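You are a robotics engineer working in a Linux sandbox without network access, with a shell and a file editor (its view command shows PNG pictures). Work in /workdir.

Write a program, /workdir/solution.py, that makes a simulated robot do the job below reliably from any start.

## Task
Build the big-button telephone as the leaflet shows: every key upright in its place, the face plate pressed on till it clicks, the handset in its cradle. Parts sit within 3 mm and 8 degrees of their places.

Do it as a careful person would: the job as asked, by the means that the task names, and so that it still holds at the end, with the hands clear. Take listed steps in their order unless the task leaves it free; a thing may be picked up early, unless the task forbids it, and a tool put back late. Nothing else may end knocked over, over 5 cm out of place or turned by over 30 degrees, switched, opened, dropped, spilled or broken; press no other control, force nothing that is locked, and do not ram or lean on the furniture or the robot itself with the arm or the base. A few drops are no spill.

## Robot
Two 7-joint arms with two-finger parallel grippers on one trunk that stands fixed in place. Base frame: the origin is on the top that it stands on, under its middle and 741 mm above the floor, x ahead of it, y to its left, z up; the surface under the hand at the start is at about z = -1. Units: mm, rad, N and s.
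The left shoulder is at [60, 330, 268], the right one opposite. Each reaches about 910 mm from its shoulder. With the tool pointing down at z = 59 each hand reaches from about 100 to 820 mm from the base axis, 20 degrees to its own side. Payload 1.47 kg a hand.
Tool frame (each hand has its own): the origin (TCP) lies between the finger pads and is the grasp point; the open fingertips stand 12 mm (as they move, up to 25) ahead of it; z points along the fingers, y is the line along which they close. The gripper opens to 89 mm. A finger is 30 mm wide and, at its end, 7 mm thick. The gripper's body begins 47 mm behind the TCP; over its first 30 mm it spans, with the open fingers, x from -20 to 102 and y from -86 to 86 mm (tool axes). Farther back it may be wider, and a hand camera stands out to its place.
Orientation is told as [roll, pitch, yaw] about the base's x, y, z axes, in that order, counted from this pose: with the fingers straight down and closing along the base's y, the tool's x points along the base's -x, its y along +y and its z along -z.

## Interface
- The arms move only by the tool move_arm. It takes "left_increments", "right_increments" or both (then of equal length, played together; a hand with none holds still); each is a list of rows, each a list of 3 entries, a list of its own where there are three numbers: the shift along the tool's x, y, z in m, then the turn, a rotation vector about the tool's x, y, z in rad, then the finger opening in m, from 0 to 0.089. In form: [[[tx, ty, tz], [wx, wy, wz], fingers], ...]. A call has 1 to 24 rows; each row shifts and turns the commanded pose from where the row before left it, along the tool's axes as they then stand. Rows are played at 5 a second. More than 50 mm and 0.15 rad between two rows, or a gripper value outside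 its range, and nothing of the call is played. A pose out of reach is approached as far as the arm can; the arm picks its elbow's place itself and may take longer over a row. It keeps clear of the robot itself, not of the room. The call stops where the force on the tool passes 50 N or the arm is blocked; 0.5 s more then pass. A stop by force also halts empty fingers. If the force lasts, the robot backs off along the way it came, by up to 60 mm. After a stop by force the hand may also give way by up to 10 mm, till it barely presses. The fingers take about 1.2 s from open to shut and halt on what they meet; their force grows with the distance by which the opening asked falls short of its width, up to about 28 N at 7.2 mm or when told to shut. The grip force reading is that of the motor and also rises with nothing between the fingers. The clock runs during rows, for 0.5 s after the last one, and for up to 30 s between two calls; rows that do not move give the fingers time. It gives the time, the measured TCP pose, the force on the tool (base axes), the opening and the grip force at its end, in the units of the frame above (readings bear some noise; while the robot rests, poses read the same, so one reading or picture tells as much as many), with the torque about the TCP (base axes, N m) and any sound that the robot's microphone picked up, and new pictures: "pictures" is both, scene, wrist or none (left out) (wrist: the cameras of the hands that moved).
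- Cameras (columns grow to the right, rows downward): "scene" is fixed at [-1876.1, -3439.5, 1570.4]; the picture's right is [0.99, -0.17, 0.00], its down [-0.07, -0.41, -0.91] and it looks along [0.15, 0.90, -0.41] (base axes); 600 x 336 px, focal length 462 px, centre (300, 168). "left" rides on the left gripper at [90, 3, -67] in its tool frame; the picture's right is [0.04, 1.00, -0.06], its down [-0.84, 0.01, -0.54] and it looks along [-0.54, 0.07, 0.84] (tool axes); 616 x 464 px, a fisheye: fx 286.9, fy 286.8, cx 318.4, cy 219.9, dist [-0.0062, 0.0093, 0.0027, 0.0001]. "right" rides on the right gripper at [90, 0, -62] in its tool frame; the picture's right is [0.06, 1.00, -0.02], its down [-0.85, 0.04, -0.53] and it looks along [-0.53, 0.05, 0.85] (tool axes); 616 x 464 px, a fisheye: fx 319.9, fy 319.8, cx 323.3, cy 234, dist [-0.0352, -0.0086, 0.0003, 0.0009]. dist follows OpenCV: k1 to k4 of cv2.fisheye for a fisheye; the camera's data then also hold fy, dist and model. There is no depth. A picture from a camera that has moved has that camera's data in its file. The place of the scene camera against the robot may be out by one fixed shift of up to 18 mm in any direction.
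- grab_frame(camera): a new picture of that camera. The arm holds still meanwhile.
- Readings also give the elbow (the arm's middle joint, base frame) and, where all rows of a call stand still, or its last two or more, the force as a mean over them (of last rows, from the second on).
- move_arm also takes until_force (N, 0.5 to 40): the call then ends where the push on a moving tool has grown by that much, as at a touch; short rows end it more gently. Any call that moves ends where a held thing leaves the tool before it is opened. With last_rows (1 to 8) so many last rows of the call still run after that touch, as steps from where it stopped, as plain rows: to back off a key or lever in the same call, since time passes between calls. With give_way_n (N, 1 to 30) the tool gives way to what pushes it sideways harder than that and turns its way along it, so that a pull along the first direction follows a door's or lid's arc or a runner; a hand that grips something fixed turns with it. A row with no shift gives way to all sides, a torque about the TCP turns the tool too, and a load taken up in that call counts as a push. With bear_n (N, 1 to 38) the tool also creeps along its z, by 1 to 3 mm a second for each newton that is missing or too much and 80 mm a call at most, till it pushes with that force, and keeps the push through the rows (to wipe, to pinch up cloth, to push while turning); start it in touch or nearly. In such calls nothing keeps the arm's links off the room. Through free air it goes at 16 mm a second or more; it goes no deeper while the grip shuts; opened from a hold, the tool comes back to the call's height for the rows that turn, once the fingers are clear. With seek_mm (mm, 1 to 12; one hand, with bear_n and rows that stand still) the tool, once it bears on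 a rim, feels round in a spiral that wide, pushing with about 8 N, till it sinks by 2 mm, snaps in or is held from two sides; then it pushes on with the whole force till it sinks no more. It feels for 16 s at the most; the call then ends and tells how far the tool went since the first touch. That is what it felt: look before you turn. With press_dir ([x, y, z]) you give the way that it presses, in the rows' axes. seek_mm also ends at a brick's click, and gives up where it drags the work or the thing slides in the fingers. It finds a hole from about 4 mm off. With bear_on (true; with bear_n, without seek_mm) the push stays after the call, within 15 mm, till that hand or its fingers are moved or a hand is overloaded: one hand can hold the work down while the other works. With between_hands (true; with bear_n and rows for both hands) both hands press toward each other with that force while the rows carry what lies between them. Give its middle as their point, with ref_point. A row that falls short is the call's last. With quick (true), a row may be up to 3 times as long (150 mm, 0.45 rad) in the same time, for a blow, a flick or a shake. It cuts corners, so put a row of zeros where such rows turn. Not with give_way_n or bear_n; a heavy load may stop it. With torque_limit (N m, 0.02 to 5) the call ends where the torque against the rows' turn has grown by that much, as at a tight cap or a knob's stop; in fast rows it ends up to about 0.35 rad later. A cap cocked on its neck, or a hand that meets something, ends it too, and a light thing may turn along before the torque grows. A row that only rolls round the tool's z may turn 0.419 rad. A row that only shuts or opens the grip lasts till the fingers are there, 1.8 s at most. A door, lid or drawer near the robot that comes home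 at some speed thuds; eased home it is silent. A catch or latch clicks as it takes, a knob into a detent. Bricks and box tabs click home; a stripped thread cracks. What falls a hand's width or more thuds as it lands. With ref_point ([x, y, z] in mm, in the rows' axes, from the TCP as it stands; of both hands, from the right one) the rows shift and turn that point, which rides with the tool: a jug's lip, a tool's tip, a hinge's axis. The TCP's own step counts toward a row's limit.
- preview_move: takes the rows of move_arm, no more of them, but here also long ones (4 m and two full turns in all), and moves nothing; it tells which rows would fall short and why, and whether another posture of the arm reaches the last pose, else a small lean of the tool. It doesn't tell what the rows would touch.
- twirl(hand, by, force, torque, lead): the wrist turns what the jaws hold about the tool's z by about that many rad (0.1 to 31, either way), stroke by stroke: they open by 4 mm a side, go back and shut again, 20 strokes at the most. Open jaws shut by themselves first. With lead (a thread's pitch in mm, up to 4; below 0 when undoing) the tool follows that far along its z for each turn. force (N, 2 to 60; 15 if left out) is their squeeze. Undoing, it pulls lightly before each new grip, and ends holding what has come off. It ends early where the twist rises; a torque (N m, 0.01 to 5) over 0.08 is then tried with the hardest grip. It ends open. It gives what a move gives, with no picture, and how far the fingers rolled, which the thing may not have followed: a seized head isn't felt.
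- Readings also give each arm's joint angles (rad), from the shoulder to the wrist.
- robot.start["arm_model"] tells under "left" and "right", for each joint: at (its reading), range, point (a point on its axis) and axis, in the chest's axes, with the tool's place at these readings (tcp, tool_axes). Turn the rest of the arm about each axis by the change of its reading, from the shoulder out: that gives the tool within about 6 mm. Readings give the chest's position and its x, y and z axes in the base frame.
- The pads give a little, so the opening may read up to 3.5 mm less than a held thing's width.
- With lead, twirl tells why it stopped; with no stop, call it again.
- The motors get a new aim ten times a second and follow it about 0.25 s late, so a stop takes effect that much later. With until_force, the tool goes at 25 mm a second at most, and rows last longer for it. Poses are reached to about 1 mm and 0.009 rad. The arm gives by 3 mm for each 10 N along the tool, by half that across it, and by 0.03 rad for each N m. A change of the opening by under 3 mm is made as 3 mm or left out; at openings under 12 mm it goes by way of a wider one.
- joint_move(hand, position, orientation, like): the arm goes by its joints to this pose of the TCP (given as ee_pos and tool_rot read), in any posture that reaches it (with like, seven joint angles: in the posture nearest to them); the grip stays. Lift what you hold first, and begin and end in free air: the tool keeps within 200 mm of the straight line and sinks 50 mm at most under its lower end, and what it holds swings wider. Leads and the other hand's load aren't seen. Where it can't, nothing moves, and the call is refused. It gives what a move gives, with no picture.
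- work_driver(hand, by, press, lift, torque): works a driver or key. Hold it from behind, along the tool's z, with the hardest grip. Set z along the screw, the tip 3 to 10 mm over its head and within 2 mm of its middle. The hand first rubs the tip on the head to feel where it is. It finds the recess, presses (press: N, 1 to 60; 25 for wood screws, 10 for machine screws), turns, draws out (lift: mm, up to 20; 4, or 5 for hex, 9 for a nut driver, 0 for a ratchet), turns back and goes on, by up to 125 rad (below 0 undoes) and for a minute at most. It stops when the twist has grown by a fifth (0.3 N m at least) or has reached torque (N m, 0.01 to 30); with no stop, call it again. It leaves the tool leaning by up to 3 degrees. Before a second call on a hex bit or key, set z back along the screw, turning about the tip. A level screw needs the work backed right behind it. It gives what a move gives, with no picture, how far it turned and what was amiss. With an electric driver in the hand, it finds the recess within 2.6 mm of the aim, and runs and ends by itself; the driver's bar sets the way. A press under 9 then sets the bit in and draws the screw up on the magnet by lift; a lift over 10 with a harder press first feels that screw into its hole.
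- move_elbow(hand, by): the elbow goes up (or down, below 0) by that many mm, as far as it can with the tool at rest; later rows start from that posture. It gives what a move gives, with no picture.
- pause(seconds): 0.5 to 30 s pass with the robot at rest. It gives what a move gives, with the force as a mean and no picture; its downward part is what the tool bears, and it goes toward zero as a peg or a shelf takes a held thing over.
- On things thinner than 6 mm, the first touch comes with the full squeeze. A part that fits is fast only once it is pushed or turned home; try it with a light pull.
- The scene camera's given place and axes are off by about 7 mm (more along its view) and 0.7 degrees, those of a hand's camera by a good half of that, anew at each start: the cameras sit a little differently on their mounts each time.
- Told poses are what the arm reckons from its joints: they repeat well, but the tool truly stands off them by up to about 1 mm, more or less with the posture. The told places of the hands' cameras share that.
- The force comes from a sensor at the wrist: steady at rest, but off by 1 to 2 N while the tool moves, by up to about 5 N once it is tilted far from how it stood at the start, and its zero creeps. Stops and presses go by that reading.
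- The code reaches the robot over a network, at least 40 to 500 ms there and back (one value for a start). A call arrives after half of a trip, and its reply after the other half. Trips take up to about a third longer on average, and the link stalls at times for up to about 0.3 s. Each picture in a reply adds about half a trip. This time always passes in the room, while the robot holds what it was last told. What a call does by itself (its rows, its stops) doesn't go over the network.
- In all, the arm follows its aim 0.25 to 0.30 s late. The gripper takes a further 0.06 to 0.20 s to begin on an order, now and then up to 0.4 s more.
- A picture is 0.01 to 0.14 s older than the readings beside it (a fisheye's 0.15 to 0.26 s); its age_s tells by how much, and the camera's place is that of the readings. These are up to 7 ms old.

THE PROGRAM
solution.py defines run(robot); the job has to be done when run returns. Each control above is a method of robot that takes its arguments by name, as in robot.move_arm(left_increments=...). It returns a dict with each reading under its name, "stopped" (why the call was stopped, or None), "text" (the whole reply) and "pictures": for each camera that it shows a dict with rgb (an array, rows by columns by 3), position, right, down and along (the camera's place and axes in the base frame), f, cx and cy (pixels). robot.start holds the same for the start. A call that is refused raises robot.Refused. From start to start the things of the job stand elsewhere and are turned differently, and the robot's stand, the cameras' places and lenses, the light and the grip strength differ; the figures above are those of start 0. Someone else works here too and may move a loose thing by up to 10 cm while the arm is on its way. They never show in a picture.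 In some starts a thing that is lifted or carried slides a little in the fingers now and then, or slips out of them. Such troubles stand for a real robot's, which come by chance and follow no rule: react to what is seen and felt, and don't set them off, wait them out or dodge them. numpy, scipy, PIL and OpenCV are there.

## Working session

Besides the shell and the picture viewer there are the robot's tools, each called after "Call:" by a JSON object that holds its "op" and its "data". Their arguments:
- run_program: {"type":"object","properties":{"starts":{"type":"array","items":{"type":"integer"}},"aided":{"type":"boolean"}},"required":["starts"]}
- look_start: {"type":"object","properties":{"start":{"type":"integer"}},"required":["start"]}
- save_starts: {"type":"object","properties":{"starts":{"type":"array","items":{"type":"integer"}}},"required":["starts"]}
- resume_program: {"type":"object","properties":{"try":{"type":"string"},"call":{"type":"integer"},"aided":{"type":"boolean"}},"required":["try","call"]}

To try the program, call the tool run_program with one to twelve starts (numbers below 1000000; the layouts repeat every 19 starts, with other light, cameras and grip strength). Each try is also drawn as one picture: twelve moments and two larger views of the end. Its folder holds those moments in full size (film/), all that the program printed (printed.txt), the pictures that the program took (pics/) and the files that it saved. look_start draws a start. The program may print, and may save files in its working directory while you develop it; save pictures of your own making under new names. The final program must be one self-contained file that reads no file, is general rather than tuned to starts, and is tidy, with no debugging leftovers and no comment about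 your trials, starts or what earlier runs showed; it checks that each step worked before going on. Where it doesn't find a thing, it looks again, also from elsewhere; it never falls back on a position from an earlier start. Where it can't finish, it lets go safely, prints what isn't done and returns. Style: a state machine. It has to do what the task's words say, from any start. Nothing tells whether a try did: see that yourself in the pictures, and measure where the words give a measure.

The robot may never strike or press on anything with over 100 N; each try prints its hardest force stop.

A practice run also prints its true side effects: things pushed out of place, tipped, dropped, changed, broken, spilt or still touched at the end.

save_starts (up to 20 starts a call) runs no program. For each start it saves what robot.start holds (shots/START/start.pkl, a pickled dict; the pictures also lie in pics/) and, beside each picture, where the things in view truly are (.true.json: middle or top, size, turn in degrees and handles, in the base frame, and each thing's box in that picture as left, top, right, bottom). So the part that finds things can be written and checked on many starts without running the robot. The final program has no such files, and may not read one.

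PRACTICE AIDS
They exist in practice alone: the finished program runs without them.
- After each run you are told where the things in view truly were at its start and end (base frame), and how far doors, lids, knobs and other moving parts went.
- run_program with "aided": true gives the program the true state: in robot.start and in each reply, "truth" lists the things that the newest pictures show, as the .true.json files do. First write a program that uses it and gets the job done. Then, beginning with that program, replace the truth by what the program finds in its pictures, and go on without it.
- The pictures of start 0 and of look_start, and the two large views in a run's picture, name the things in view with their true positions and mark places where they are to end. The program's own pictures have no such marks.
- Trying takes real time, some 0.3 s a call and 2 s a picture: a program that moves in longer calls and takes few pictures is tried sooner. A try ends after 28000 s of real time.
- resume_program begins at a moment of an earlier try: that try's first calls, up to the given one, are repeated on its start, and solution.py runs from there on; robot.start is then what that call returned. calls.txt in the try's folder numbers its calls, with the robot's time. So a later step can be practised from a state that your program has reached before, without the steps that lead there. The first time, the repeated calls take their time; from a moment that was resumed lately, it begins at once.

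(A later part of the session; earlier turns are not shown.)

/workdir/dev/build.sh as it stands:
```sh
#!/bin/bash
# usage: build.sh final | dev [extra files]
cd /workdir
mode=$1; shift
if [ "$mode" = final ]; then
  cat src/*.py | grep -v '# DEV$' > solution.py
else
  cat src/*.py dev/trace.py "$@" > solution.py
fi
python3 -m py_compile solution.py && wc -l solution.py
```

```bash
cd /workdir && cat src/70_machine*
```

```text
# --------------------------------------------------------------------------- the state machine

class State(enum.Enum):
    SURVEY = "survey"
    CHOOSE = "choose"
    SEARCH = "search"
    INSPECT = "inspect"
    LOCATE = "locate"
    PICK = "pick"
    ALIGN = "align"
    INSERT = "insert"
    PRESS = "press"
    CHECK = "check"
    SET_ASIDE = "set_aside"
    REGROUP = "regroup"
    WITHDRAW = "withdraw"
    DONE = "done"


class Builder:
    """Each state is a method that does one step and gives the state that follows."""

    MOST_SETBACKS, MOST_STEPS = 14, 120
    LOOKOUTS = [(270, -90), (430, -60), (430, -310), (260, -320), (120, -150), (120, 130), (430, 180), (270, 400),
                (430, 430), (20, -170), (20, 170), (200, -480)]

    def __init__(self, robot):
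        self.robot = robot
        self.arms = [Arm(robot, "left"), Arm(robot, "right")]
        self.bench = Bench(self.arms)
        self.planner = Planner(self.bench)
        self.arm = self.arms[1]
        self.part = self.grasp = self.close_up = self.target = self.last_seen = self.suspect = None
        self.holding = self.housing_in_doubt = False
        self.setbacks, self.steps, self.visits = (collections.Counter() for _ in range(3))

    def run(self, state=State.SURVEY):
        while state is not State.DONE:
            state = trace_state(self, state)  # DEV
            if state is State.DONE: break  # DEV
            self.steps[self.part] += 1
            if self.steps[self.part] > self.MOST_STEPS:
                state = State.WITHDRAW
            try:
                state = getattr(self, state.value)()
            except (Setback, self.robot.Refused) as setback:
                state = self.recover(state, setback)

    def recover(self, state, setback):
        print(f"{self.part.name if self.part else 'housing'}, {state.value}: {setback}")
        self.setbacks[self.part] += 1
        if self.holding and self.arm.width < self.grasp.width / 2:
            self.holding = False
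            self.part.forget()
        elif self.grasp:
            self.part.failed_grasps.append(self.grasp)
        if isinstance(setback, Missing):
            self.part.misses.append(self.last_seen)
            self.part.forget()
        if state is State.WITHDRAW:
            return State.DONE
        if self.setbacks[self.part] > self.MOST_SETBACKS + self.holding:
            return State.WITHDRAW
        if self.holding:
            return State.ALIGN if state is State.INSERT and self.setbacks[self.part] % 2 else State.SET_ASIDE
        return State.SURVEY if self.part is None else State.INSPECT if state is State.REGROUP else State.REGROUP

    # ----- moves that the states share

    def travel(self, *targets, **options):
        """Takes the working hand to the first of the targets that there is a way to. Tells whether there was one."""
        opening = max(self.arm.opening, options.get("opening", 0))
        points = self.grasp.points() if self.holding else hand_points(round(opening))
        for target in targets:
            poses = self.planner.route(self.arm, target, points)
            if poses:
                self.follow(poses, **options)
                return True
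        return bool(targets) and self.back_out(points) and self.travel(*targets, **options)

    def back_out(self, points):
        """If the hand is cornered, takes it back along the way it came, and tells so."""
        arm, way = self.arm, []
        if not arm.trail or self.planner.route(arm, arm.parking, points):
            return False
        while arm.trail and norm(arm.trail[-1].p[:2] - OPEN_MIDDLE) > 80:
            way.append(self.planner.aloft(arm.trail.pop(), points, CRUISE_HEIGHT - 14))
        self.follow(arm.line(*(pose for pose in way if self.planner.is_free(arm, pose, points, 2.0))))
        trace("backed out", len(way))  # DEV
        arm.trail.clear()
        return True

    def follow(self, poses, **options):
        """Plays poses that lie in free air."""
        stopped = self.arm.play(poses, **options)
        if self.holding:
            self.last_seen = self.arm.pose(self.grasp.held.p)
        if stopped:
            raise Setback(stopped)
        self.arm.trust_readings()
        self.arm.trail.extend(poses)

    def park(self):
        if not self.travel(self.arm.parking, self.arm.parking.moved((-40, 0, 0))):
            raise Setback("no way to park the hand")

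    def use(self, arm):
        """Changes hands. The idle arm turns its shoulder's bulge out of the other's way."""
        if arm is not self.arm:
            self.park()
            self.arm.swivel(TUCKED_SWIVEL)
            self.arm = arm
        if arm.tucked:
            arm.swivel(0.0)

    def look_from(self, arm, poses, opening=WIDE_OPEN):
        """A view from the first of these tool poses that the arm gets to, or None."""
        poses = list(poses)
        if poses:
            self.use(arm)
        return arm.look() if self.travel(*poses, opening=opening, picture=True) else None

    def look_at(self, spot, *offsets, arms=None):
        """A view of a spot from the first of these offsets that a hand's camera gets to, or None."""
        for arm in arms or sorted(self.arms, key=lambda arm: -arm.outward * spot[1] - 150 * (arm is self.arm)):
            view = self.look_from(arm, sum((self.planner.sights(arm, spot, spot + offset) for offset in offsets), []))
            if view:
                return view
        return None

    def refit_housing(self, view, part_pose):
        """The housing has some play in its brackets. Tells False if a view that should show it does not."""
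        housing, blocks = self.bench.housing, self.bench.seated_blocks() + self.part.blocks(part_pose)
        if np.sum(housing.edges_in(view, blocks)[:, 2] >= 0) < 40:
            trace("refit hidden")  # DEV
            return True
        before = housing.pose
        share = housing.refit([view], (2, 2, 0.5, 0.02, 1e-5), (8, 4, 2, 2), blocks=blocks, least_share=0.5)
        trace("refit %.2f" % share, housing.pose, housing.pose.p - before.p, len(housing.edges_in(view, blocks)))  # DEV
        housing.pose, self.housing_in_doubt = housing.pose.at_height(before.p[2]), share < 0.5
        return not self.housing_in_doubt

    def feel_deck(self):
        """Touches the housing's deck, to make the heights that the camera tells agree with the fingertips."""
        arm, housing = self.arm, self.bench.housing
        spot = housing.spot(Housing.BARE_SPOT).raised(tip_length(0.0))
        poses = [spot @ Pose(R=tool_axes(yaw)) for yaw in (np.pi / 2, -np.pi / 2)]
        poses.sort(key=lambda pose: abs(arm.twist(pose)))
        if not self.travel(*(pose.raised(14) for pose in poses), opening=0.0, settle=3):
            raise Setback("no way to the housing's deck")
        arm.go(arm.aim.raised(-24), step=3.0, until_force=3.0)
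        arm.play([], settle=2, bear_n=5.0)
        error = (arm.pose.p[2] - spot.p[2]) * UP
        trace("deck felt", error[2])  # DEV
        self.follow(arm.line(arm.aim.raised(15)))
        if norm(error) > 4:
            raise Setback("the deck is not felt where it was seen")
        housing.pose = housing.pose.moved(error)
        arm.mount_error = arm.mount_error.moved(error @ (arm.pose @ arm.camera_in_tool).R)

    # ----- states

    def survey(self):
        """Finds the housing and the leaflet, learns how each camera sits, and notes the parts in view."""
        bench, stances, overviews, scales = self.bench, self.planner.stances, [], []
        for arm in self.arms:
            side, shift = arm.outward, 40 * spin(2.4 * self.setbacks[None])[0] * min(self.setbacks[None], 2)
            view = self.look_from(arm, stances(arm, shift + (290.0, 40 + 150 * side, 400.0), (0.2 * side, 0.25)))
            housing = view and Housing.find(view)
            if not housing:
                raise Setback("the housing does not show")
            bench.housing, views = housing, [view]
            for yaw, lean, back, height in ((0.0, 0.5, 0, 150), (1.4, -0.2, 110, 130), (2.8, 0.15, 60, 140)):
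                eye = housing.pose.p + spin(side * yaw) @ (-back, 0, height)
                views.append(self.look_from(arm, stances(arm, eye, (side * yaw, lean), (side * (yaw + 0.3), lean))))
            share = housing.refit(list(filter(None, views)), (10, 10, 10, 0.05, 0.05), (30, 20, 12, 8, 4, 2, 2),
                                  mount_leeway=(4, 0.01), least_share=0.55)
            trace("CAL %.2f" % share, housing.pose, "%.4f" % housing.scale, arm.mount_error.p, turn_vector(arm.mount_error.R) * 100)  # DEV
            if share < 0.55 or not all(views):
                raise Setback("the views of the housing do not agree")
            self.feel_deck()
            overviews.append(view)
            scales.append(housing.scale)
        attitudes = [(housing.pose.yaw + yaw, -0.45) for yaw in (np.pi / 2, 1.3)]
        view = self.look_from(arm, stances(arm, housing.pose((0, 10, 320)), *attitudes))
        if not view:
            raise Setback("no view of the leaflet")
        bench.leaflet, bench.overviews = Leaflet.find(view, housing), overviews
        bench.fixtures.append(bench.leaflet)
        housing.scale = np.mean(scales)
        bench.lay_out()
        for view in overviews[::-1]:
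            unseen = [part for part in bench.parts if not part.pose and part not in bench.keys]
            bench.notice(view, unseen, housing.floor)
        return State.CHOOSE

    def choose(self):
        for arm in self.arms:
            arm.clicked = False
        self.part = next((part for part in self.bench.parts if not part.seated), None)
        self.grasp = self.last_seen = None
        return State.INSPECT if self.part else State.WITHDRAW

    def search(self):
        """Looks for the part where it was last seen, then from the lookouts all over the table."""
        bench, part, housing = self.bench, self.part, self.bench.housing
        spots = sorted(self.LOOKOUTS, key=lambda spot: self.visits[spot])
        if self.last_seen is not None:
            spots = [tuple(self.last_seen[:2])] + sorted(spots, key=lambda spot: norm(self.last_seen[:2] - spot))
        for spot in spots:
            view = self.look_at(np.r_[spot, housing.floor] + 30 * spin(2.4 * self.visits[spot])[0], 225 * UP)
            self.visits[spot] += 1
            if not view:
                continue
            bench.notice(view, [other for other in bench.parts if not (other.pose or other.seated)], housing.floor)
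            over_housing = part.handled and norm(housing.pose.p[:2] - spot) < 200
            for level in [housing.floor] + [housing.pose.p[2] + 3] * bool(over_housing):
                if not part.pose:
                    bench.notice(view, [part], level, TILTS)
            if part.pose:
                return State.INSPECT
            self.suspect = bench.dark_patch(view, part, spot) if part.handled and part in bench.keys else None
            if self.suspect is not None:
                return State.LOCATE
        self.setbacks[part] += 2
        part.least_certainty, part.misses = part.least_certainty - 0.06, []
        raise Setback("not found")

    def inspect(self):
        """Looks at the part from close by, with the hand turned as it will take it."""
        part, bench = self.part, self.bench
        if not part.pose:
            return State.SEARCH
        self.last_seen = self.suspect = part.pose(part.size * UP / 2)
        if bench.lies_awry(part):
            return State.LOCATE
        inward, expected = np.r_[OPEN_MIDDLE - part.pose.p[:2], 0.0], part.pose
        offsets = [(170 + part.size.max() / 4) * UP + share * inward for share in (0.0, 0.2, 0.4)]
        for grasp in itertools.islice(self.planner.grasps(part, self.arms, self.arm), 8):
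            self.grasp, viewpoints = grasp, () if grasp.rough else self.planner.viewpoints(grasp)
            self.close_up = (self.look_from(grasp.arm, viewpoints, grasp.opening)
                             or self.look_at(expected.p, *offsets, arms=[grasp.arm]))
            if self.close_up:
                break
        else:
            part.forget()
            raise Setback("out of reach")
        part.forget()
        bench.notice(self.close_up, bench.keys, expected.p[2] if part in bench.keys else bench.housing.floor)
        if part not in bench.keys:
            pose, share = part.settle(expected, self.close_up)
            share -= part.colour_misfit(self.close_up, pose)
            trace("inspect %.2f" % share, pose)  # DEV
            if share > min(0.7, part.least_certainty):
                bench.note(part, part.right_way_round(self.close_up, pose), share)
        if not part.pose:
            raise Missing("not where it was")
        if bench.wants_press(part):
            return State.PRESS
        return State.INSPECT if norm(part.pose.p - expected.p) > 30 or bench.lies_awry(part) else State.PICK

    def locate(self):
        """Finds out how a key lies that has dropped; it may be on its side or on its face."""
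        part, bench = self.part, self.bench
        spot = np.r_[self.suspect[:2], bench.housing.pose.p[2]]
        offsets = [spin(swerve) @ offset for offset in ((100, 0, 148), (90, 0, 210)) for swerve in (0.0, 0.7, -0.7)]
        views = list(filter(None, [self.look_at(spot, *offsets @ spin(side)) for side in (2.1, 0.0, -2.1)]))
        for view in views[:1]:
            bench.notice(view, bench.keys, bench.housing.floor)
        part.pose = bench.find_tumbled(views, part, spot) if len(views) > 1 else None
        if not part.pose:
            part.misses.append(spot)
            return State.SEARCH
        if bench.wants_press(part):
            return State.PRESS
        part.tumbled = bench.lies_awry(part)
        return State.PICK if part.tumbled else State.INSPECT

    def pick(self):
        """Measures the part once more from just above it, and takes it."""
        part, arms = self.part, self.arms if self.part.tumbled else [self.arm]
        for grasp in itertools.islice(self.planner.grasps(part, arms, self.arm), 10):
            self.use(grasp.arm)
            arm, tool = grasp.arm, grasp.tool_for(part.pose)
            way = self.planner.route(arm, tool.raised(part.grip_depth + 14), hand_points(grasp.opening))
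            if way and arm.can_follow(way + [tool]):
                break
            part.failed_grasps.append(grasp)
        else:
            raise Setback("no way to take it")
        self.grasp = grasp
        self.follow(way, opening=grasp.opening, settle=3, picture=not part.tumbled)
        if not part.tumbled:
            pose, share = part.measure([self.close_up, arm.look()])
            trace("pick %.2f" % share, pose, trace_error(part, pose))  # DEV
            if share < 0.55:
                raise Setback("it has moved")
            part.pose, tool = pose, grasp.tool_for(pose)
        trace("grasp lean %.2f width %.1f open %d rough %d left %.2f" % (grasp.lean, grasp.width, grasp.opening, grasp.rough, (grasp.resting_tool @ grasp.held).tilt))  # DEV
        self.follow(arm.line(tool.at_height(max(arm.aim.p[2], tool.p[2] + 12))))
        grasp.free_force = arm.force - part.WEIGHT * UP
        if arm.go(tool, step=8.0, until_force=5.0):
            if arm.pose.p[2] - tool.p[2] > part.grip_depth - 3.5:
                raise Setback("the fingers met something")
            arm.go(arm.aim.raised(1.5))
        self.take_up()
        return State.SET_ASIDE if grasp.rough else State.ALIGN

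    def take_up(self):
        """Shuts the fingers and lifts. A part that chatters when it is clamped on its rest is lifted as they shut."""
        part, arm, grasp = self.part, self.arm, self.grasp
        grasp.close_on(part.pose)
        part.handled, part.presses = True, 0
        if part.CHATTERS:
            arm.grip(grasp.width + 3)
            arm.go(arm.aim.raised(6.0), step=1.5, opening=0.0)
        else:
            arm.grip(0.0)
        if abs(arm.width - grasp.width + 0.5) > (0.4 * grasp.width if grasp.rough else 3.0):
            arm.grip(grasp.opening)
            raise Missing("the fingers did not close on it as they should")
        if grasp.rough:
            grasp.width = arm.width
        self.holding, part.misses = True, []
        self.lift()

    def lift(self):
        """Lifts the held part clear; out of the housing bit by bit, since jammed there it would take that along."""
        arm, grasp, start = self.arm, self.grasp, self.arm.aim
        careful = self.bench.housing.block(Housing.BODY).distance(start(grasp.held.p)) < 30
        for rise in (3, 5, 7, 9, 11, 14) if careful else (14,):
            self.follow(arm.line(start.raised(rise), step=7.0))
            if careful and arm.force[2] < grasp.free_force[2] - 1.6:
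                arm.go(start.raised(rise - 3), step=2.0)
                self.let_go(grasp.opening)
                raise Setback("it is caught in the housing")

    def measure_hold(self, view):
        """Sees how the part sits between the fingers now; it may have slid or swung there."""
        grasp, best = self.grasp, (None, 0.0)
        for held in grasp.slides():
            pose, share = self.part.fit(view.tool @ held, [view], (0.6, 0.3, 2, 0.01, 0.05, 0.01), 6.0, view.tool.R)
            if share > best[1] + 0.05:
                best = view.tool.inverse() @ pose, share
            if share > 0.8:
                break
        held, share = best
        trace("hold %.2f" % share, "d", held.p - grasp.held.p, "deg", np.degrees(turn_vector(held.R @ grasp.held.R.T)), trace_error(self.part, view.tool @ held)) if held else None  # DEV
        if share < 0.55:
            raise Setback("it does not sit in the fingers as it did")
        grasp.held = held

    def align(self):
        """Carries the part over its seat and measures it against the housing there."""
        part, arm, grasp = self.part, self.arm, self.grasp
        for _, yaw in self.planner.placings(grasp, arm.twist_now()):
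            above = self.bench.housing.spot(part.SEAT * (1, 1, 0) + part.HOVER) @ Pose(R=spin(yaw))
            if self.travel(grasp.tool_for(above), picture=True):
                break
        else:
            raise Setback("held so, it cannot be brought to its seat")
        view = arm.look()
        self.measure_hold(view)
        if abs(grasp.lean) > MOST_LEAN:
            return State.SET_ASIDE
        if not self.refit_housing(view, view.tool @ grasp.held):
            raise Setback("the housing is not seen where it was")
        self.target = grasp.tool_for(self.bench.seat(part) @ Pose(R=spin(yaw)))
        return State.INSERT

    def insert(self):
        """Lowers the part into its seat as far as the fingers have room, and lets go."""
        part, arm, grasp, target = self.part, self.arm, self.grasp, self.target
        entry, fingers, grasp.free_force = part.scale * part.ENTRY, hand_points(round(grasp.width)), arm.force
        neighbours = self.bench.seated_blocks() if part in self.bench.keys else []
        rest = next(height for height in itertools.count(part.RELEASE, 0.25)
                    if clearance(target.raised(height)(fingers), neighbours) > 0)
        if entry - rest < 1.2:
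            raise Setback("held too deep to go in beside its neighbours")

        def height():
            return arm.pose.p[2] - target.p[2]

        self.follow(arm.line(target.at_height(arm.aim.p[2]), target.raised(entry + 4), step=12.0), settle=1)
        for _ in range(2):
            if arm.correction(target):
                self.follow([arm.correction(target)], settle=1)
        trace("over", (arm.pose @ grasp.held).p - (target @ grasp.held).p, np.degrees(turn_vector(arm.pose.R @ target.R.T)), "entry %.1f rest %.1f" % (entry, rest))  # DEV
        bottom = target.p[2] + (rest or -4.0)
        arm.go(arm.aim.at_height(bottom), step=3.0, until_force=5.0)
        trace("height %.1f" % height(), arm.force)  # DEV
        if height() > max(rest + 1.0, 2.5):
            arm.bear(6.0)
            trace("height after push %.1f" % height(), arm.force, arm.pose.p - target.p)  # DEV
            if height() > entry - 2.0:
                arm.seek()
                trace("height after seek %.1f" % height(), arm.force, arm.pose.p - target.p)  # DEV
            arm.ease()
            if height() > max(entry - 2.0, rest + 1.0):
                self.lift()
                raise Setback("it does not go in")
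        self.let_go(grasp.width + 3)
        return State.PRESS if part.PRESS else State.CHECK

    def let_go(self, opening):
        arm = self.arm
        arm.play([], opening=opening, settle=4, give_way_n=1.5)
        self.holding = self.part.tumbled = False
        self.part.pose = arm.pose @ self.grasp.held
        self.follow(arm.line(arm.aim.raised(self.part.grip_depth + 5), step=8.0))

    def press(self):
        """Pushes the part home with the fingertips, giving way sideways so that it stays straight."""
        part, arm = self.part, self.arm
        spot, opening = part.PRESS
        part.presses += 1
        top = self.bench.seat(part) @ Pose(part.scale * np.array(spot) + tip_length(opening) * UP)
        homes = [top @ Pose(R=tool_axes(grip[0] + flip)) for grip in part.GRIPS for flip in (0.0, np.pi)]
        home = min(homes, key=lambda pose: abs(arm.twist(pose) - arm.twist_now()))
        above = home.raised(part.scale * part.ENTRY + 4)
        if norm(arm.aim.p[:2] - home.p[:2]) < 8 and norm(turn_vector(arm.aim.R @ home.R.T)) < 0.3:
            self.follow(arm.line(above), opening=opening, settle=3)
        elif not self.travel(above, opening=opening, settle=3):
            raise Setback("no way to press it")
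        arm.go(home.raised(-6), step=4.0, until_force=3.0)
        heights = [arm.pose.p[2] - home.p[2]]
        for force in (10.0, 18.0, 26.0, 33.0, 38.0):
            if heights[-1] < -4:
                break
            nearly_home = heights[-1] < 0.8 and not part.CLICKS
            arm.bear(force - 4 * nearly_home)
            heights.append(arm.pose.p[2] - home.p[2])
            at_rest = heights[-1] < 1.2 and heights[-2] - heights[-1] < 0.6
            if heights[-1] > part.ENTRY - 1.5 or (arm.clicked if part.CLICKS else at_rest):
                break
        trace("press", np.round(heights, 1), arm.force, arm.clicked)  # DEV
        arm.ease()
        self.follow(arm.line(arm.aim.raised(15)))
        if heights[-1] < -4:
            raise Missing("the fingers do not meet it")
        if abs(heights[-1]) > 1.8:
            raise Setback("it is not home")
        return State.CHECK

    def check(self):
        """Sees whether the part sits in its place, with a second look from elsewhere if in doubt."""
        part, bench = self.part, self.bench
        self.follow(self.arm.line(self.arm.aim.at_height(bench.housing.pose.p[2] + 75)), opening=60.0, picture=True)
        for look in (self.arm.look, lambda: self.look_at(bench.seat(part).p, 165 * UP)):
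            view = look()
            if view and self.refit_housing(view, bench.seat(part)) and bench.shows_seated(view, part):
                part.seated = True
                return State.CHOOSE
        raise Setback("it is not seen in its place")

    def set_aside(self):
        """Puts the part down on a free spot of the mat, as upright as the hand can turn it, to take it anew."""
        part, arm, grasp = self.part, self.arm, self.grasp
        for tool in itertools.islice(self.planner.resting_places(grasp), 6):
            if self.travel(tool.raised(22)):
                arm.go(tool.raised(-12), step=4.0, until_force=3.0)
                self.let_go(grasp.width + 16)
                if part.pose.tilt < 0.7:
                    upright = Pose(part.pose.p, spin(part.pose.yaw))
                    part.pose = upright.at_height(self.bench.housing.floor + part.LIES_AT)
                return State.REGROUP
        raise Setback("no free spot to put it down")

    def regroup(self):
        """Gets ready for another attempt: eases the arm's posture and, if need be, finds the housing anew."""
        if self.arm.elbow_swing > 0.8:
            self.park()
            self.arm.swivel(0.0)
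        view = self.housing_in_doubt and self.look_at(self.bench.housing.pose.p, 280 * UP)
        if view:
            self.bench.find_housing_again(view)
        return State.INSPECT

    def withdraw(self):
        """Tells what is left undone, puts down what the hand still holds, and takes the hand away."""
        for part in self.bench.parts:
            if not part.seated:
                print(f"Not done: the {part.name} is not in its place.")
        if not self.bench.parts:
            print("Not done: the housing could not be measured, so nothing is built.")
        if self.holding:
            self.arm.go(self.arm.aim.at_height(self.bench.housing.floor), step=5.0, until_force=3.0)
            self.let_go(self.grasp.opening)
        self.park()
        return State.DONE


def run(robot):
    Builder(robot).run()
```

```bash
cd /workdir && dev/build.sh final && grep -n "trace\|DEV\|open(" solution.py | head; cp solution.py /tmp/final_029.py
```

```text
2006 solution.py
```

Call:
{"op": "run_program", "data": {"starts": [190,191,192,193,194,197]}}

```text
start 190: the program ran to its end; ended at 1025 s after 517 calls; force stops 0; side effects: none; picture: runs/029_start190/film.png
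truly, at the start (base frame, mm): telephone circuit board middle [476.0, -147.0, 17.0], turned -19.0 degrees; display module middle [397.0, -328.0, 16.0], turned -27.0 degrees; speaker capsule middle [470.0, 373.0, 12.0], turned 16.0 degrees; one keycap middle [539.0, -314.0, 12.0], turned 22.0 degrees; two keycap middle [265.0, -230.0, 14.0], turned -93.0 degrees; three keycap middle [392.0, -199.0, 14.0], turned 173.0 degrees; four keycap middle [262.0, -369.0, 14.0], turned 69.0 degrees; five keycap middle [316.0, -86.0, 14.0], turned 67.0 degrees; six keycap middle [290.0, -151.0, 14.0], turned -22.0 degrees; seven keycap middle [230.0, -323.0, 14.0], turned 142.0 degrees; eight keycap middle [417.0, -71.0, 14.0], turned 132.0 degrees; nine keycap middle [185.0, -69.0, 6.0], turned 90.0 degrees; star keycap middle [393.0, -159.0, 14.0], turned 108.0 degrees; zero keycap middle [337.0, -154.0, 14.0], turned -93.0 degrees; hash keycap middle [219.0, -207.0, 14.0], turned -108.0 degrees; cordless handset middle [353.0, 469.0, 27.0], turned -70.0 degrees
truly, at the end (base frame, mm): telephone circuit board middle [387.0, 46.0, 22.0], turned -89.0 degrees; display module middle [387.0, 46.0, 27.0], turned 91.0 degrees; speaker capsule middle [331.0, 147.0, 34.0], turned -18.0 degrees; one keycap middle [336.0, 78.0, 36.0], turned -89.0 degrees; two keycap middle [336.0, 45.0, 36.0], turned -88.0 degrees; three keycap middle [337.0, 13.0, 36.0], turned -89.0 degrees; four keycap middle [311.0, 77.0, 36.0], turned -89.0 degrees; five keycap middle [311.0, 45.0, 36.0], turned -89.0 degrees; six keycap middle [312.0, 13.0, 36.0], turned -89.0 degrees; seven keycap middle [286.0, 76.0, 36.0], turned -89.0 degrees; eight keycap middle [286.0, 44.0, 36.0], turned -89.0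 degrees; nine keycap middle [287.0, 12.0, 36.0], turned -89.0 degrees; star keycap middle [261.0, 76.0, 36.0], turned -89.0 degrees; zero keycap middle [261.0, 44.0, 36.0], turned -89.0 degrees; hash keycap middle [262.0, 12.0, 36.0], turned -89.0 degrees; cordless handset middle [331.0, 146.0, 41.0], turned -89.0 degrees

start 191: the program ran to its end; ended at 974 s after 521 calls; force stops 0; side effects: none; picture: runs/029_start191/film.png
truly, at the start (base frame, mm): telephone circuit board middle [462.0, -174.0, 17.0], turned 93.0 degrees; display module middle [411.0, -297.0, 15.0], turned -170.0 degrees; speaker capsule middle [536.0, 252.0, 11.0], turned -141.0 degrees; one keycap middle [179.0, -285.0, 13.0], turned 88.0 degrees; two keycap middle [478.0, -359.0, 13.0], turned 76.0 degrees; three keycap middle [265.0, -285.0, 13.0], turned 43.0 degrees; four keycap middle [310.0, -238.0, 13.0], turned -42.0 degrees; five keycap middle [361.0, -391.0, 13.0], turned -122.0 degrees; six keycap middle [454.0, -89.0, 13.0], turned -59.0 degrees; eight keycap middle [302.0, -163.0, 13.0], turned 122.0 degrees; nine keycap middle [203.0, -105.0, 13.0], turned 85.0 degrees; star keycap middle [217.0, -380.0, 13.0], turned -125.0 degrees; zero keycap middle [406.0, -202.0, 13.0], turned 133.0 degrees; hash keycap middle [479.0, 149.0, 13.0], turned 11.0 degrees; cordless handset middle [442.0, 360.0, 26.0], turned -94.0 degrees; face plate middle [316.0, 267.0, 20.0], turned 83.0 degrees
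truly, at the end (base frame, mm): telephone circuit board middle [391.0, -14.0, 20.0], turned -97.0 degrees; display module middle [391.0, -13.0, 26.0], turned -96.0 degrees; one keycap middle [347.0, 22.0, 34.0], turned -97.0 degrees; two keycap middle [343.0, -7.0, 34.0], turned -96.0 degrees; three keycap middle [339.0, -38.0, 34.0], turned -97.0 degrees; four keycap middle [323.0, 25.0, 34.0], turned -97.0 degrees; five keycap middle [319.0, -4.0, 34.0], turned -97.0 degrees; six keycap middle [315.0, -35.0, 34.0], turned -97.0 degrees; seven keycap middle [299.0, 29.0, 34.0], turned -97.0 degrees; eight keycap middle [295.0, -2.0, 34.0], turned -97.0 degrees; nine keycap middle [291.0, -32.0, 34.0], turned -97.0 degrees; star keycap middle [275.0, 32.0, 34.0], turned -97.0 degrees; zero keycap middle [271.0, 1.0, 34.0], turned -97.0 degrees; hash keycap middle [267.0, -29.0, 34.0], turned -97.0 degrees; cordless handset middle [352.0, 90.0, 39.0], turned -97.0 degrees; face plate middle [339.0, -7.0, 35.0], turned -96.0 degrees

start 192: the program ran to its end; ended at 863 s after 496 calls; force stops 0; side effects: none; picture: runs/029_start192/film.png
truly, at the start (base frame, mm): telephone circuit board middle [501.0, -78.0, 12.0], turned -89.0 degrees; display module middle [556.0, -211.0, 9.0], turned 176.0 degrees; speaker capsule middle [483.0, 427.0, 5.0], turned 31.0 degrees; one keycap middle [521.0, -293.0, 7.0], turned 36.0 degrees; two keycap middle [248.0, -199.0, 7.0], turned 117.0 degrees; three keycap middle [462.0, 135.0, 7.0], turned 105.0 degrees; four keycap middle [243.0, -268.0, 7.0], turned -30.0 degrees; five keycap middle [304.0, -310.0, 7.0], turned -22.0 degrees; six keycap middle [325.0, -22.0, 7.0], turned -178.0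 degrees; seven keycap middle [278.0, -98.0, 7.0], turned -151.0 degrees; eight keycap middle [379.0, -98.0, 7.0], turned -131.0 degrees; nine keycap middle [152.0, 25.0, -1.0], turned -149.0 degrees; star keycap middle [364.0, -245.0, 7.0], turned 108.0 degrees; zero keycap middle [403.0, -35.0, 7.0], turned -177.0 degrees; hash keycap middle [152.0, -171.0, -1.0], turned 8.0 degrees; cordless handset middle [319.0, 486.0, 21.0], turned -85.0 degrees
truly, at the end (base frame, mm): display module middle [400.0, 105.0, 21.0], turned -86.0 degrees; speaker capsule middle [335.0, 205.0, 27.0], turned -21.0 degrees; one keycap middle [344.0, 134.0, 30.0], turned -86.0 degrees; two keycap middle [347.0, 101.0, 30.0], turned -86.0 degrees; three keycap middle [349.0, 68.0, 30.0], turned -86.0 degrees; four keycap middle [319.0, 132.0, 30.0], turned -86.0 degrees; five keycap middle [321.0, 99.0, 30.0], turned -86.0 degrees; six keycap middle [323.0, 66.0, 30.0], turned -86.0 degrees; seven keycap middle [293.0, 130.0, 30.0], turned -86.0 degrees; eight keycap middle [295.0, 97.0, 30.0], turned -86.0 degrees; nine keycap middle [297.0, 65.0, 30.0], turned -86.0 degrees; star keycap middle [267.0, 128.0, 30.0], turned -86.0 degrees; zero keycap middle [269.0, 96.0, 30.0], turned -87.0 degrees; hash keycap middle [271.0, 63.0, 30.0], turned -87.0 degrees; cordless handset middle [336.0, 205.0, 35.0], turned -86.0 degrees; face plate middle [342.0, 101.0, 31.0], turned -87.0 degrees

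start 193: the program ran to its end; ended at 1028 s after 544 calls; force stops 0; side effects: none; picture: runs/029_start193/film.png
truly, at the start (base frame, mm): telephone circuit board middle [495.0, -150.0, 14.0], turned -167.0 degrees; display module middle [389.0, -172.0, 11.0], turned -13.0 degrees; speaker capsule middle [477.0, 301.0, 7.0], turned 148.0 degrees; one keycap middle [265.0, -341.0, 9.0], turned -39.0 degrees; two keycap middle [222.0, -212.0, 9.0], turned 127.0 degrees; three keycap middle [441.0, -103.0, 9.0], turned 169.0 degrees; four keycap middle [199.0, -335.0, 6.0], turned 116.0 degrees; five keycap middle [401.0, -294.0, 9.0], turned 47.0 degrees; six keycap middle [224.0, -71.0, 9.0], turned 131.0 degrees; seven keycap middle [481.0, 29.0, 9.0], turned 179.0 degrees; eight keycap middle [320.0, -203.0, 9.0], turned -24.0 degrees; nine keycap middle [475.0, -340.0, 9.0], turned 57.0 degrees; star keycap middle [487.0, 92.0, 9.0], turned -13.0 degrees; zero keycap middle [162.0, -244.0, 1.0], turned -99.0 degrees; hash keycap middle [405.0, -76.0, 9.0], turned 150.0 degrees; cordless handset middle [351.0, 401.0, 23.0], turned 96.0 degrees
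truly, at the end (base frame, mm): telephone circuit board middle [405.0, 39.0, 17.0], turned -91.0 degrees; display module middle [406.0, 40.0, 23.0], turned -91.0 degrees; speaker capsule middle [350.0, 145.0, 29.0], turned 129.0 degrees; one keycap middle [354.0, 73.0, 32.0], turned -91.0 degrees; two keycap middle [353.0, 40.0, 32.0], turned -91.0 degrees; three keycap middle [353.0, 7.0, 32.0], turned -91.0 degrees; four keycap middle [328.0, 73.0, 32.0], turned -91.0 degrees; five keycap middle [328.0, 41.0, 32.0], turned -90.0 degrees; six keycap middle [327.0, 8.0, 32.0], turned -91.0 degrees; seven keycap middle [302.0, 74.0, 32.0], turned -90.0 degrees; eight keycap middle [302.0, 41.0, 32.0], turned -91.0 degrees; nine keycap middle [302.0, 8.0, 32.0], turned -91.0 degrees; star keycap middle [277.0, 74.0, 32.0], turned -91.0 degrees; zero keycap middle [276.0, 41.0, 32.0], turned -91.0 degrees; hash keycap middle [276.0, 8.0, 32.0], turned -91.0 degrees; cordless handset middle [351.0, 145.0, 36.0], turned 89.0 degrees
display, align: stopped in row 5 (left hand): the held thing left the tool; the commanded pose is now the measured one
key 7, pick: the fingers met something

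start 194: the program ran to its end; ended at 781 s after 499 calls; force stops 0; side effects: none; picture: runs/029_start194/film.png
truly, at the start (base frame, mm): telephone circuit board middle [444.0, -197.0, 12.0], turned -58.0 degrees; display module middle [465.0, -376.0, 9.0], turned 78.0 degrees; speaker capsule middle [486.0, 251.0, 6.0], turned 65.0 degrees; one keycap middle [228.0, -87.0, 7.0], turned 80.0 degrees; two keycap middle [249.0, -360.0, 7.0], turned -23.0 degrees; three keycap middle [409.0, -104.0, 7.0], turned 43.0 degrees; four keycap middle [410.0, -402.0, 7.0], turned 168.0 degrees; five keycap middle [195.0, -301.0, 7.0], turned 67.0 degrees; six keycap middle [343.0, -185.0, 7.0], turned 171.0 degrees; seven keycap middle [493.0, -61.0, 7.0], turned -179.0 degrees; eight keycap middle [202.0, -251.0, 7.0], turned 2.0 degrees; nine keycap middle [309.0, -304.0, 7.0], turned -78.0 degrees; star keycap middle [204.0, -367.0, 7.0], turned 17.0 degrees; zero keycap middle [78.0, -173.0, 0.0], turned -171.0 degrees; hash keycap middle [311.0, -178.0, 7.0], turned -100.0 degrees; cordless handset middle [370.0, 361.0, 20.0], turned 76.0 degrees
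truly, at the end (base frame, mm): display module middle [398.0, -3.0, 20.0], turned 83.0 degrees; speaker capsule middle [356.0, 101.0, 26.0], turned 31.0 degrees; one keycap middle [352.0, 34.0, 28.0], turned -97.0 degrees; two keycap middle [348.0, 3.0, 29.0], turned -97.0 degrees; three keycap middle [345.0, -27.0, 28.0], turned -97.0 degrees; four keycap middle [328.0, 37.0, 29.0], turned -97.0 degrees; five keycap middle [324.0, 6.0, 28.0], turned -97.0 degrees; six keycap middle [321.0, -24.0, 28.0], turned -97.0 degrees; seven keycap middle [304.0, 39.0, 28.0], turned -97.0 degrees; eight keycap middle [300.0, 9.0, 28.0], turned -97.0 degrees; nine keycap middle [297.0, -21.0, 28.0], turned -97.0 degrees; star keycap middle [280.0, 42.0, 28.0], turned -97.0 degrees; zero keycap middle [277.0, 12.0, 28.0], turned -97.0 degrees; hash keycap middle [273.0, -18.0, 28.0], turned -97.0 degrees; cordless handset middle [356.0, 100.0, 33.0], turned 83.0 degrees; face plate middle [344.0, 4.0, 29.0], turned -97.0 degrees

start 197: the program ran to its end; ended at 886 s after 511 calls; force stops 0; side effects: none; picture: runs/029_start197/film.png
truly, at the start (base frame, mm): telephone circuit board middle [464.0, -160.0, 11.0], turned 88.0 degrees; display module middle [483.0, -361.0, 8.0], turned -13.0 degrees; speaker capsule middle [422.0, 248.0, 5.0], turned -113.0 degrees; one keycap middle [244.0, -308.0, 6.0], turned 125.0 degrees; two keycap middle [349.0, -284.0, 6.0], turned -12.0 degrees; three keycap middle [197.0, -105.0, 6.0], turned 81.0 degrees; four keycap middle [260.0, -250.0, 6.0], turned -70.0 degrees; five keycap middle [446.0, -19.0, 6.0], turned -179.0 degrees; six keycap middle [321.0, -379.0, 6.0], turned 48.0 degrees; seven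 keycap middle [394.0, -80.0, 6.0], turned 22.0 degrees; eight keycap middle [352.0, -79.0, 6.0], turned -177.0 degrees; nine keycap middle [227.0, -199.0, 6.0], turned 3.0 degrees; star keycap middle [447.0, 70.0, 6.0], turned 67.0 degrees; zero keycap middle [265.0, -371.0, 6.0], turned -124.0 degrees; hash keycap middle [409.0, -320.0, 6.0], turned -62.0 degrees; cordless handset middle [380.0, 406.0, 19.0], turned -89.0 degrees
truly, at the end (base frame, mm): telephone circuit board middle [358.0, 24.0, 14.0], turned -85.0 degrees; display module middle [359.0, 24.0, 20.0], turned 95.0 degrees; speaker capsule middle [296.0, 120.0, 26.0], turned -108.0 degrees; one keycap middle [306.0, 52.0, 28.0], turned -85.0 degrees; two keycap middle [309.0, 20.0, 28.0], turned -85.0 degrees; three keycap middle [312.0, -11.0, 28.0], turned -85.0 degrees; four keycap middle [282.0, 50.0, 28.0], turned -85.0 degrees; five keycap middle [284.0, 18.0, 28.0], turned -85.0 degrees; six keycap middle [287.0, -13.0, 28.0], turned -85.0 degrees; seven keycap middle [257.0, 48.0, 28.0], turned -85.0 degrees; eight keycap middle [259.0, 17.0, 28.0], turned -85.0 degrees; nine keycap middle [262.0, -15.0, 28.0], turned -85.0 degrees; star keycap middle [232.0, 45.0, 28.0], turned -85.0 degrees; zero keycap middle [234.0, 14.0, 28.0], turned -85.0 degrees; hash keycap middle [237.0, -17.0, 28.0], turned -85.0 degrees; cordless handset middle [297.0, 120.0, 33.0], turned -85.0 degrees
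housing, survey: the views of the housing do not agree
```

```bash
cd /workdir && cat dev/ends.py; python3 dev/ends.py 'runs/029*' ; ls runs/029_start190 runs/029_start190/film; for d in runs/029*; do echo $d; cat $d/printed.txt; grep -i -c click $d/calls.txt; done
```

```text
"""ends.py GLOB : the last picture of each run"""
import sys; sys.path.insert(0, "/workdir/dev")
from off import *
ims, labels = [], []
for d in sorted(sum((glob.glob("/workdir/runs/" + g) for g in sys.argv[1].split(",")), [])):
    f = sorted(glob.glob(d + "/pics/*.png"), key=lambda f: int(os.path.basename(f).split("_")[0]))[-1]
    ims.append(cv2.resize(cv2.imread(f)[..., ::-1], None, fx=.6, fy=.6, interpolation=cv2.INTER_AREA)); labels.append(d.split("_")[-1])
save("a.png", tile(ims, 3 if len(ims) < 7 else 4, labels))
runs/029_start190:
calls.txt
film
film.png
pics
printed.txt
solution.py

runs/029_start190/film:
00_0s.png
01_34s.png
02_78s.png
03_120s.png
04_169s.png
05_238s.png
06_328s.png
07_453s.png
08_640s.png
09_751s.png
10_888s.png
11_1025s.png
runs/029_start190
0
runs/029_start191
0
runs/029_start192
0
runs/029_start193
display, align: stopped in row 5 (left hand): the held thing left the tool; the commanded pose is now the measured one
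key 7, pick: the fingers met something
0
runs/029_start194
0
runs/029_start197
housing, survey: the views of the housing do not agree
0
Traceback (most recent call last):
  File "/workdir/dev/ends.py", line 8, in <module>
    save("a.png", tile(ims, 3 if len(ims) < 7 else 4, labels))
                  ~~~~^^^^^^^^^^^^^^^^^^^^^^^^^^^^^^^^^^^^^^^
  File "/workdir/dev/off.py", line 29, in tile
    h = max(i.shape[0] for i in ims); w = max(i.shape[1] for i in ims); rows = -(-len(ims) // cols)
ValueError: max() iterable argument is empty
```

View /workdir/view/a.png

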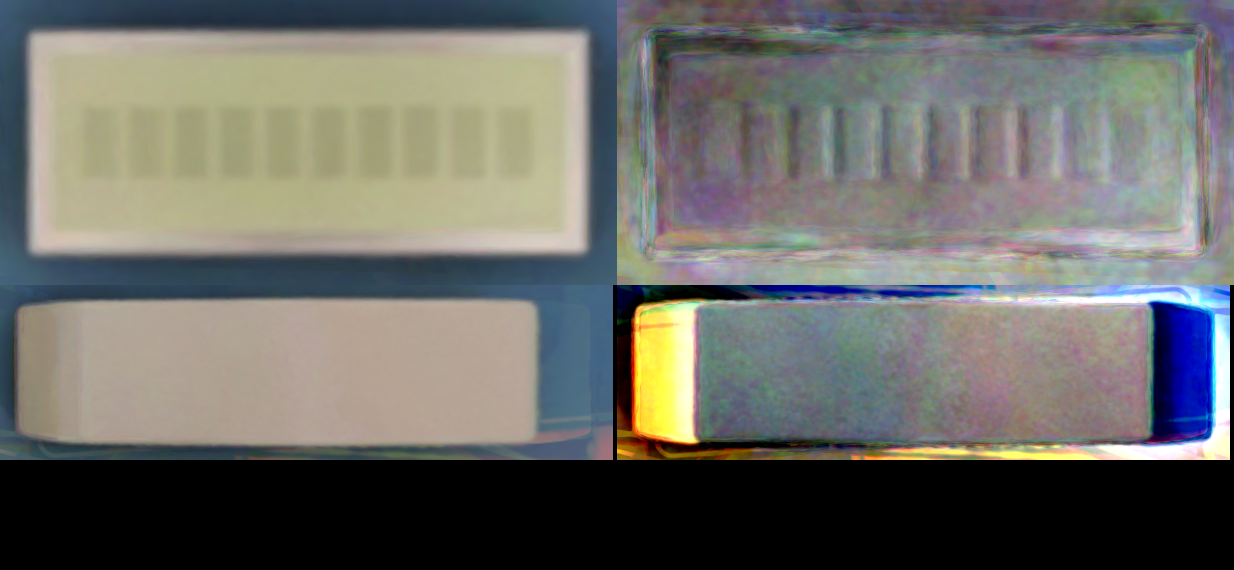

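```bash
cd /workdir && python3 dev/ends.py '029*'; tail -30 runs/029_start190/calls.txt | cut -c1-200
```

```text
488 954.1 s preview_move
489 959.9 s move_arm
490 961.6 s move_arm
491 965.8 s joint_move
492 970.0 s joint_move
493 970.4 s preview_move
494 976.1 s move_arm
495 978.6 s move_arm
496 981.0 s preview_move
497 984.4 s move_arm
498 986.6 s preview_move
499 989.8 s move_arm
500 990.6 s preview_move
501 996.4 s move_arm
502 997.4 s preview_move
503 997.8 s preview_move
504 999.8 s move_arm
505 1001.1 s move_arm
506 1003.4 s move_arm
507 1005.7 s move_arm
508 1007.0 s move_arm
509 1007.3 s preview_move
510 1010.6 s move_arm
511 1013.7 s move_arm
512 1015.9 s move_arm
513 1017.9 s move_arm
514 1019.6 s move_arm
515 1021.3 s move_arm
516 1021.9 s preview_move
517 1025.0 s move_arm
```

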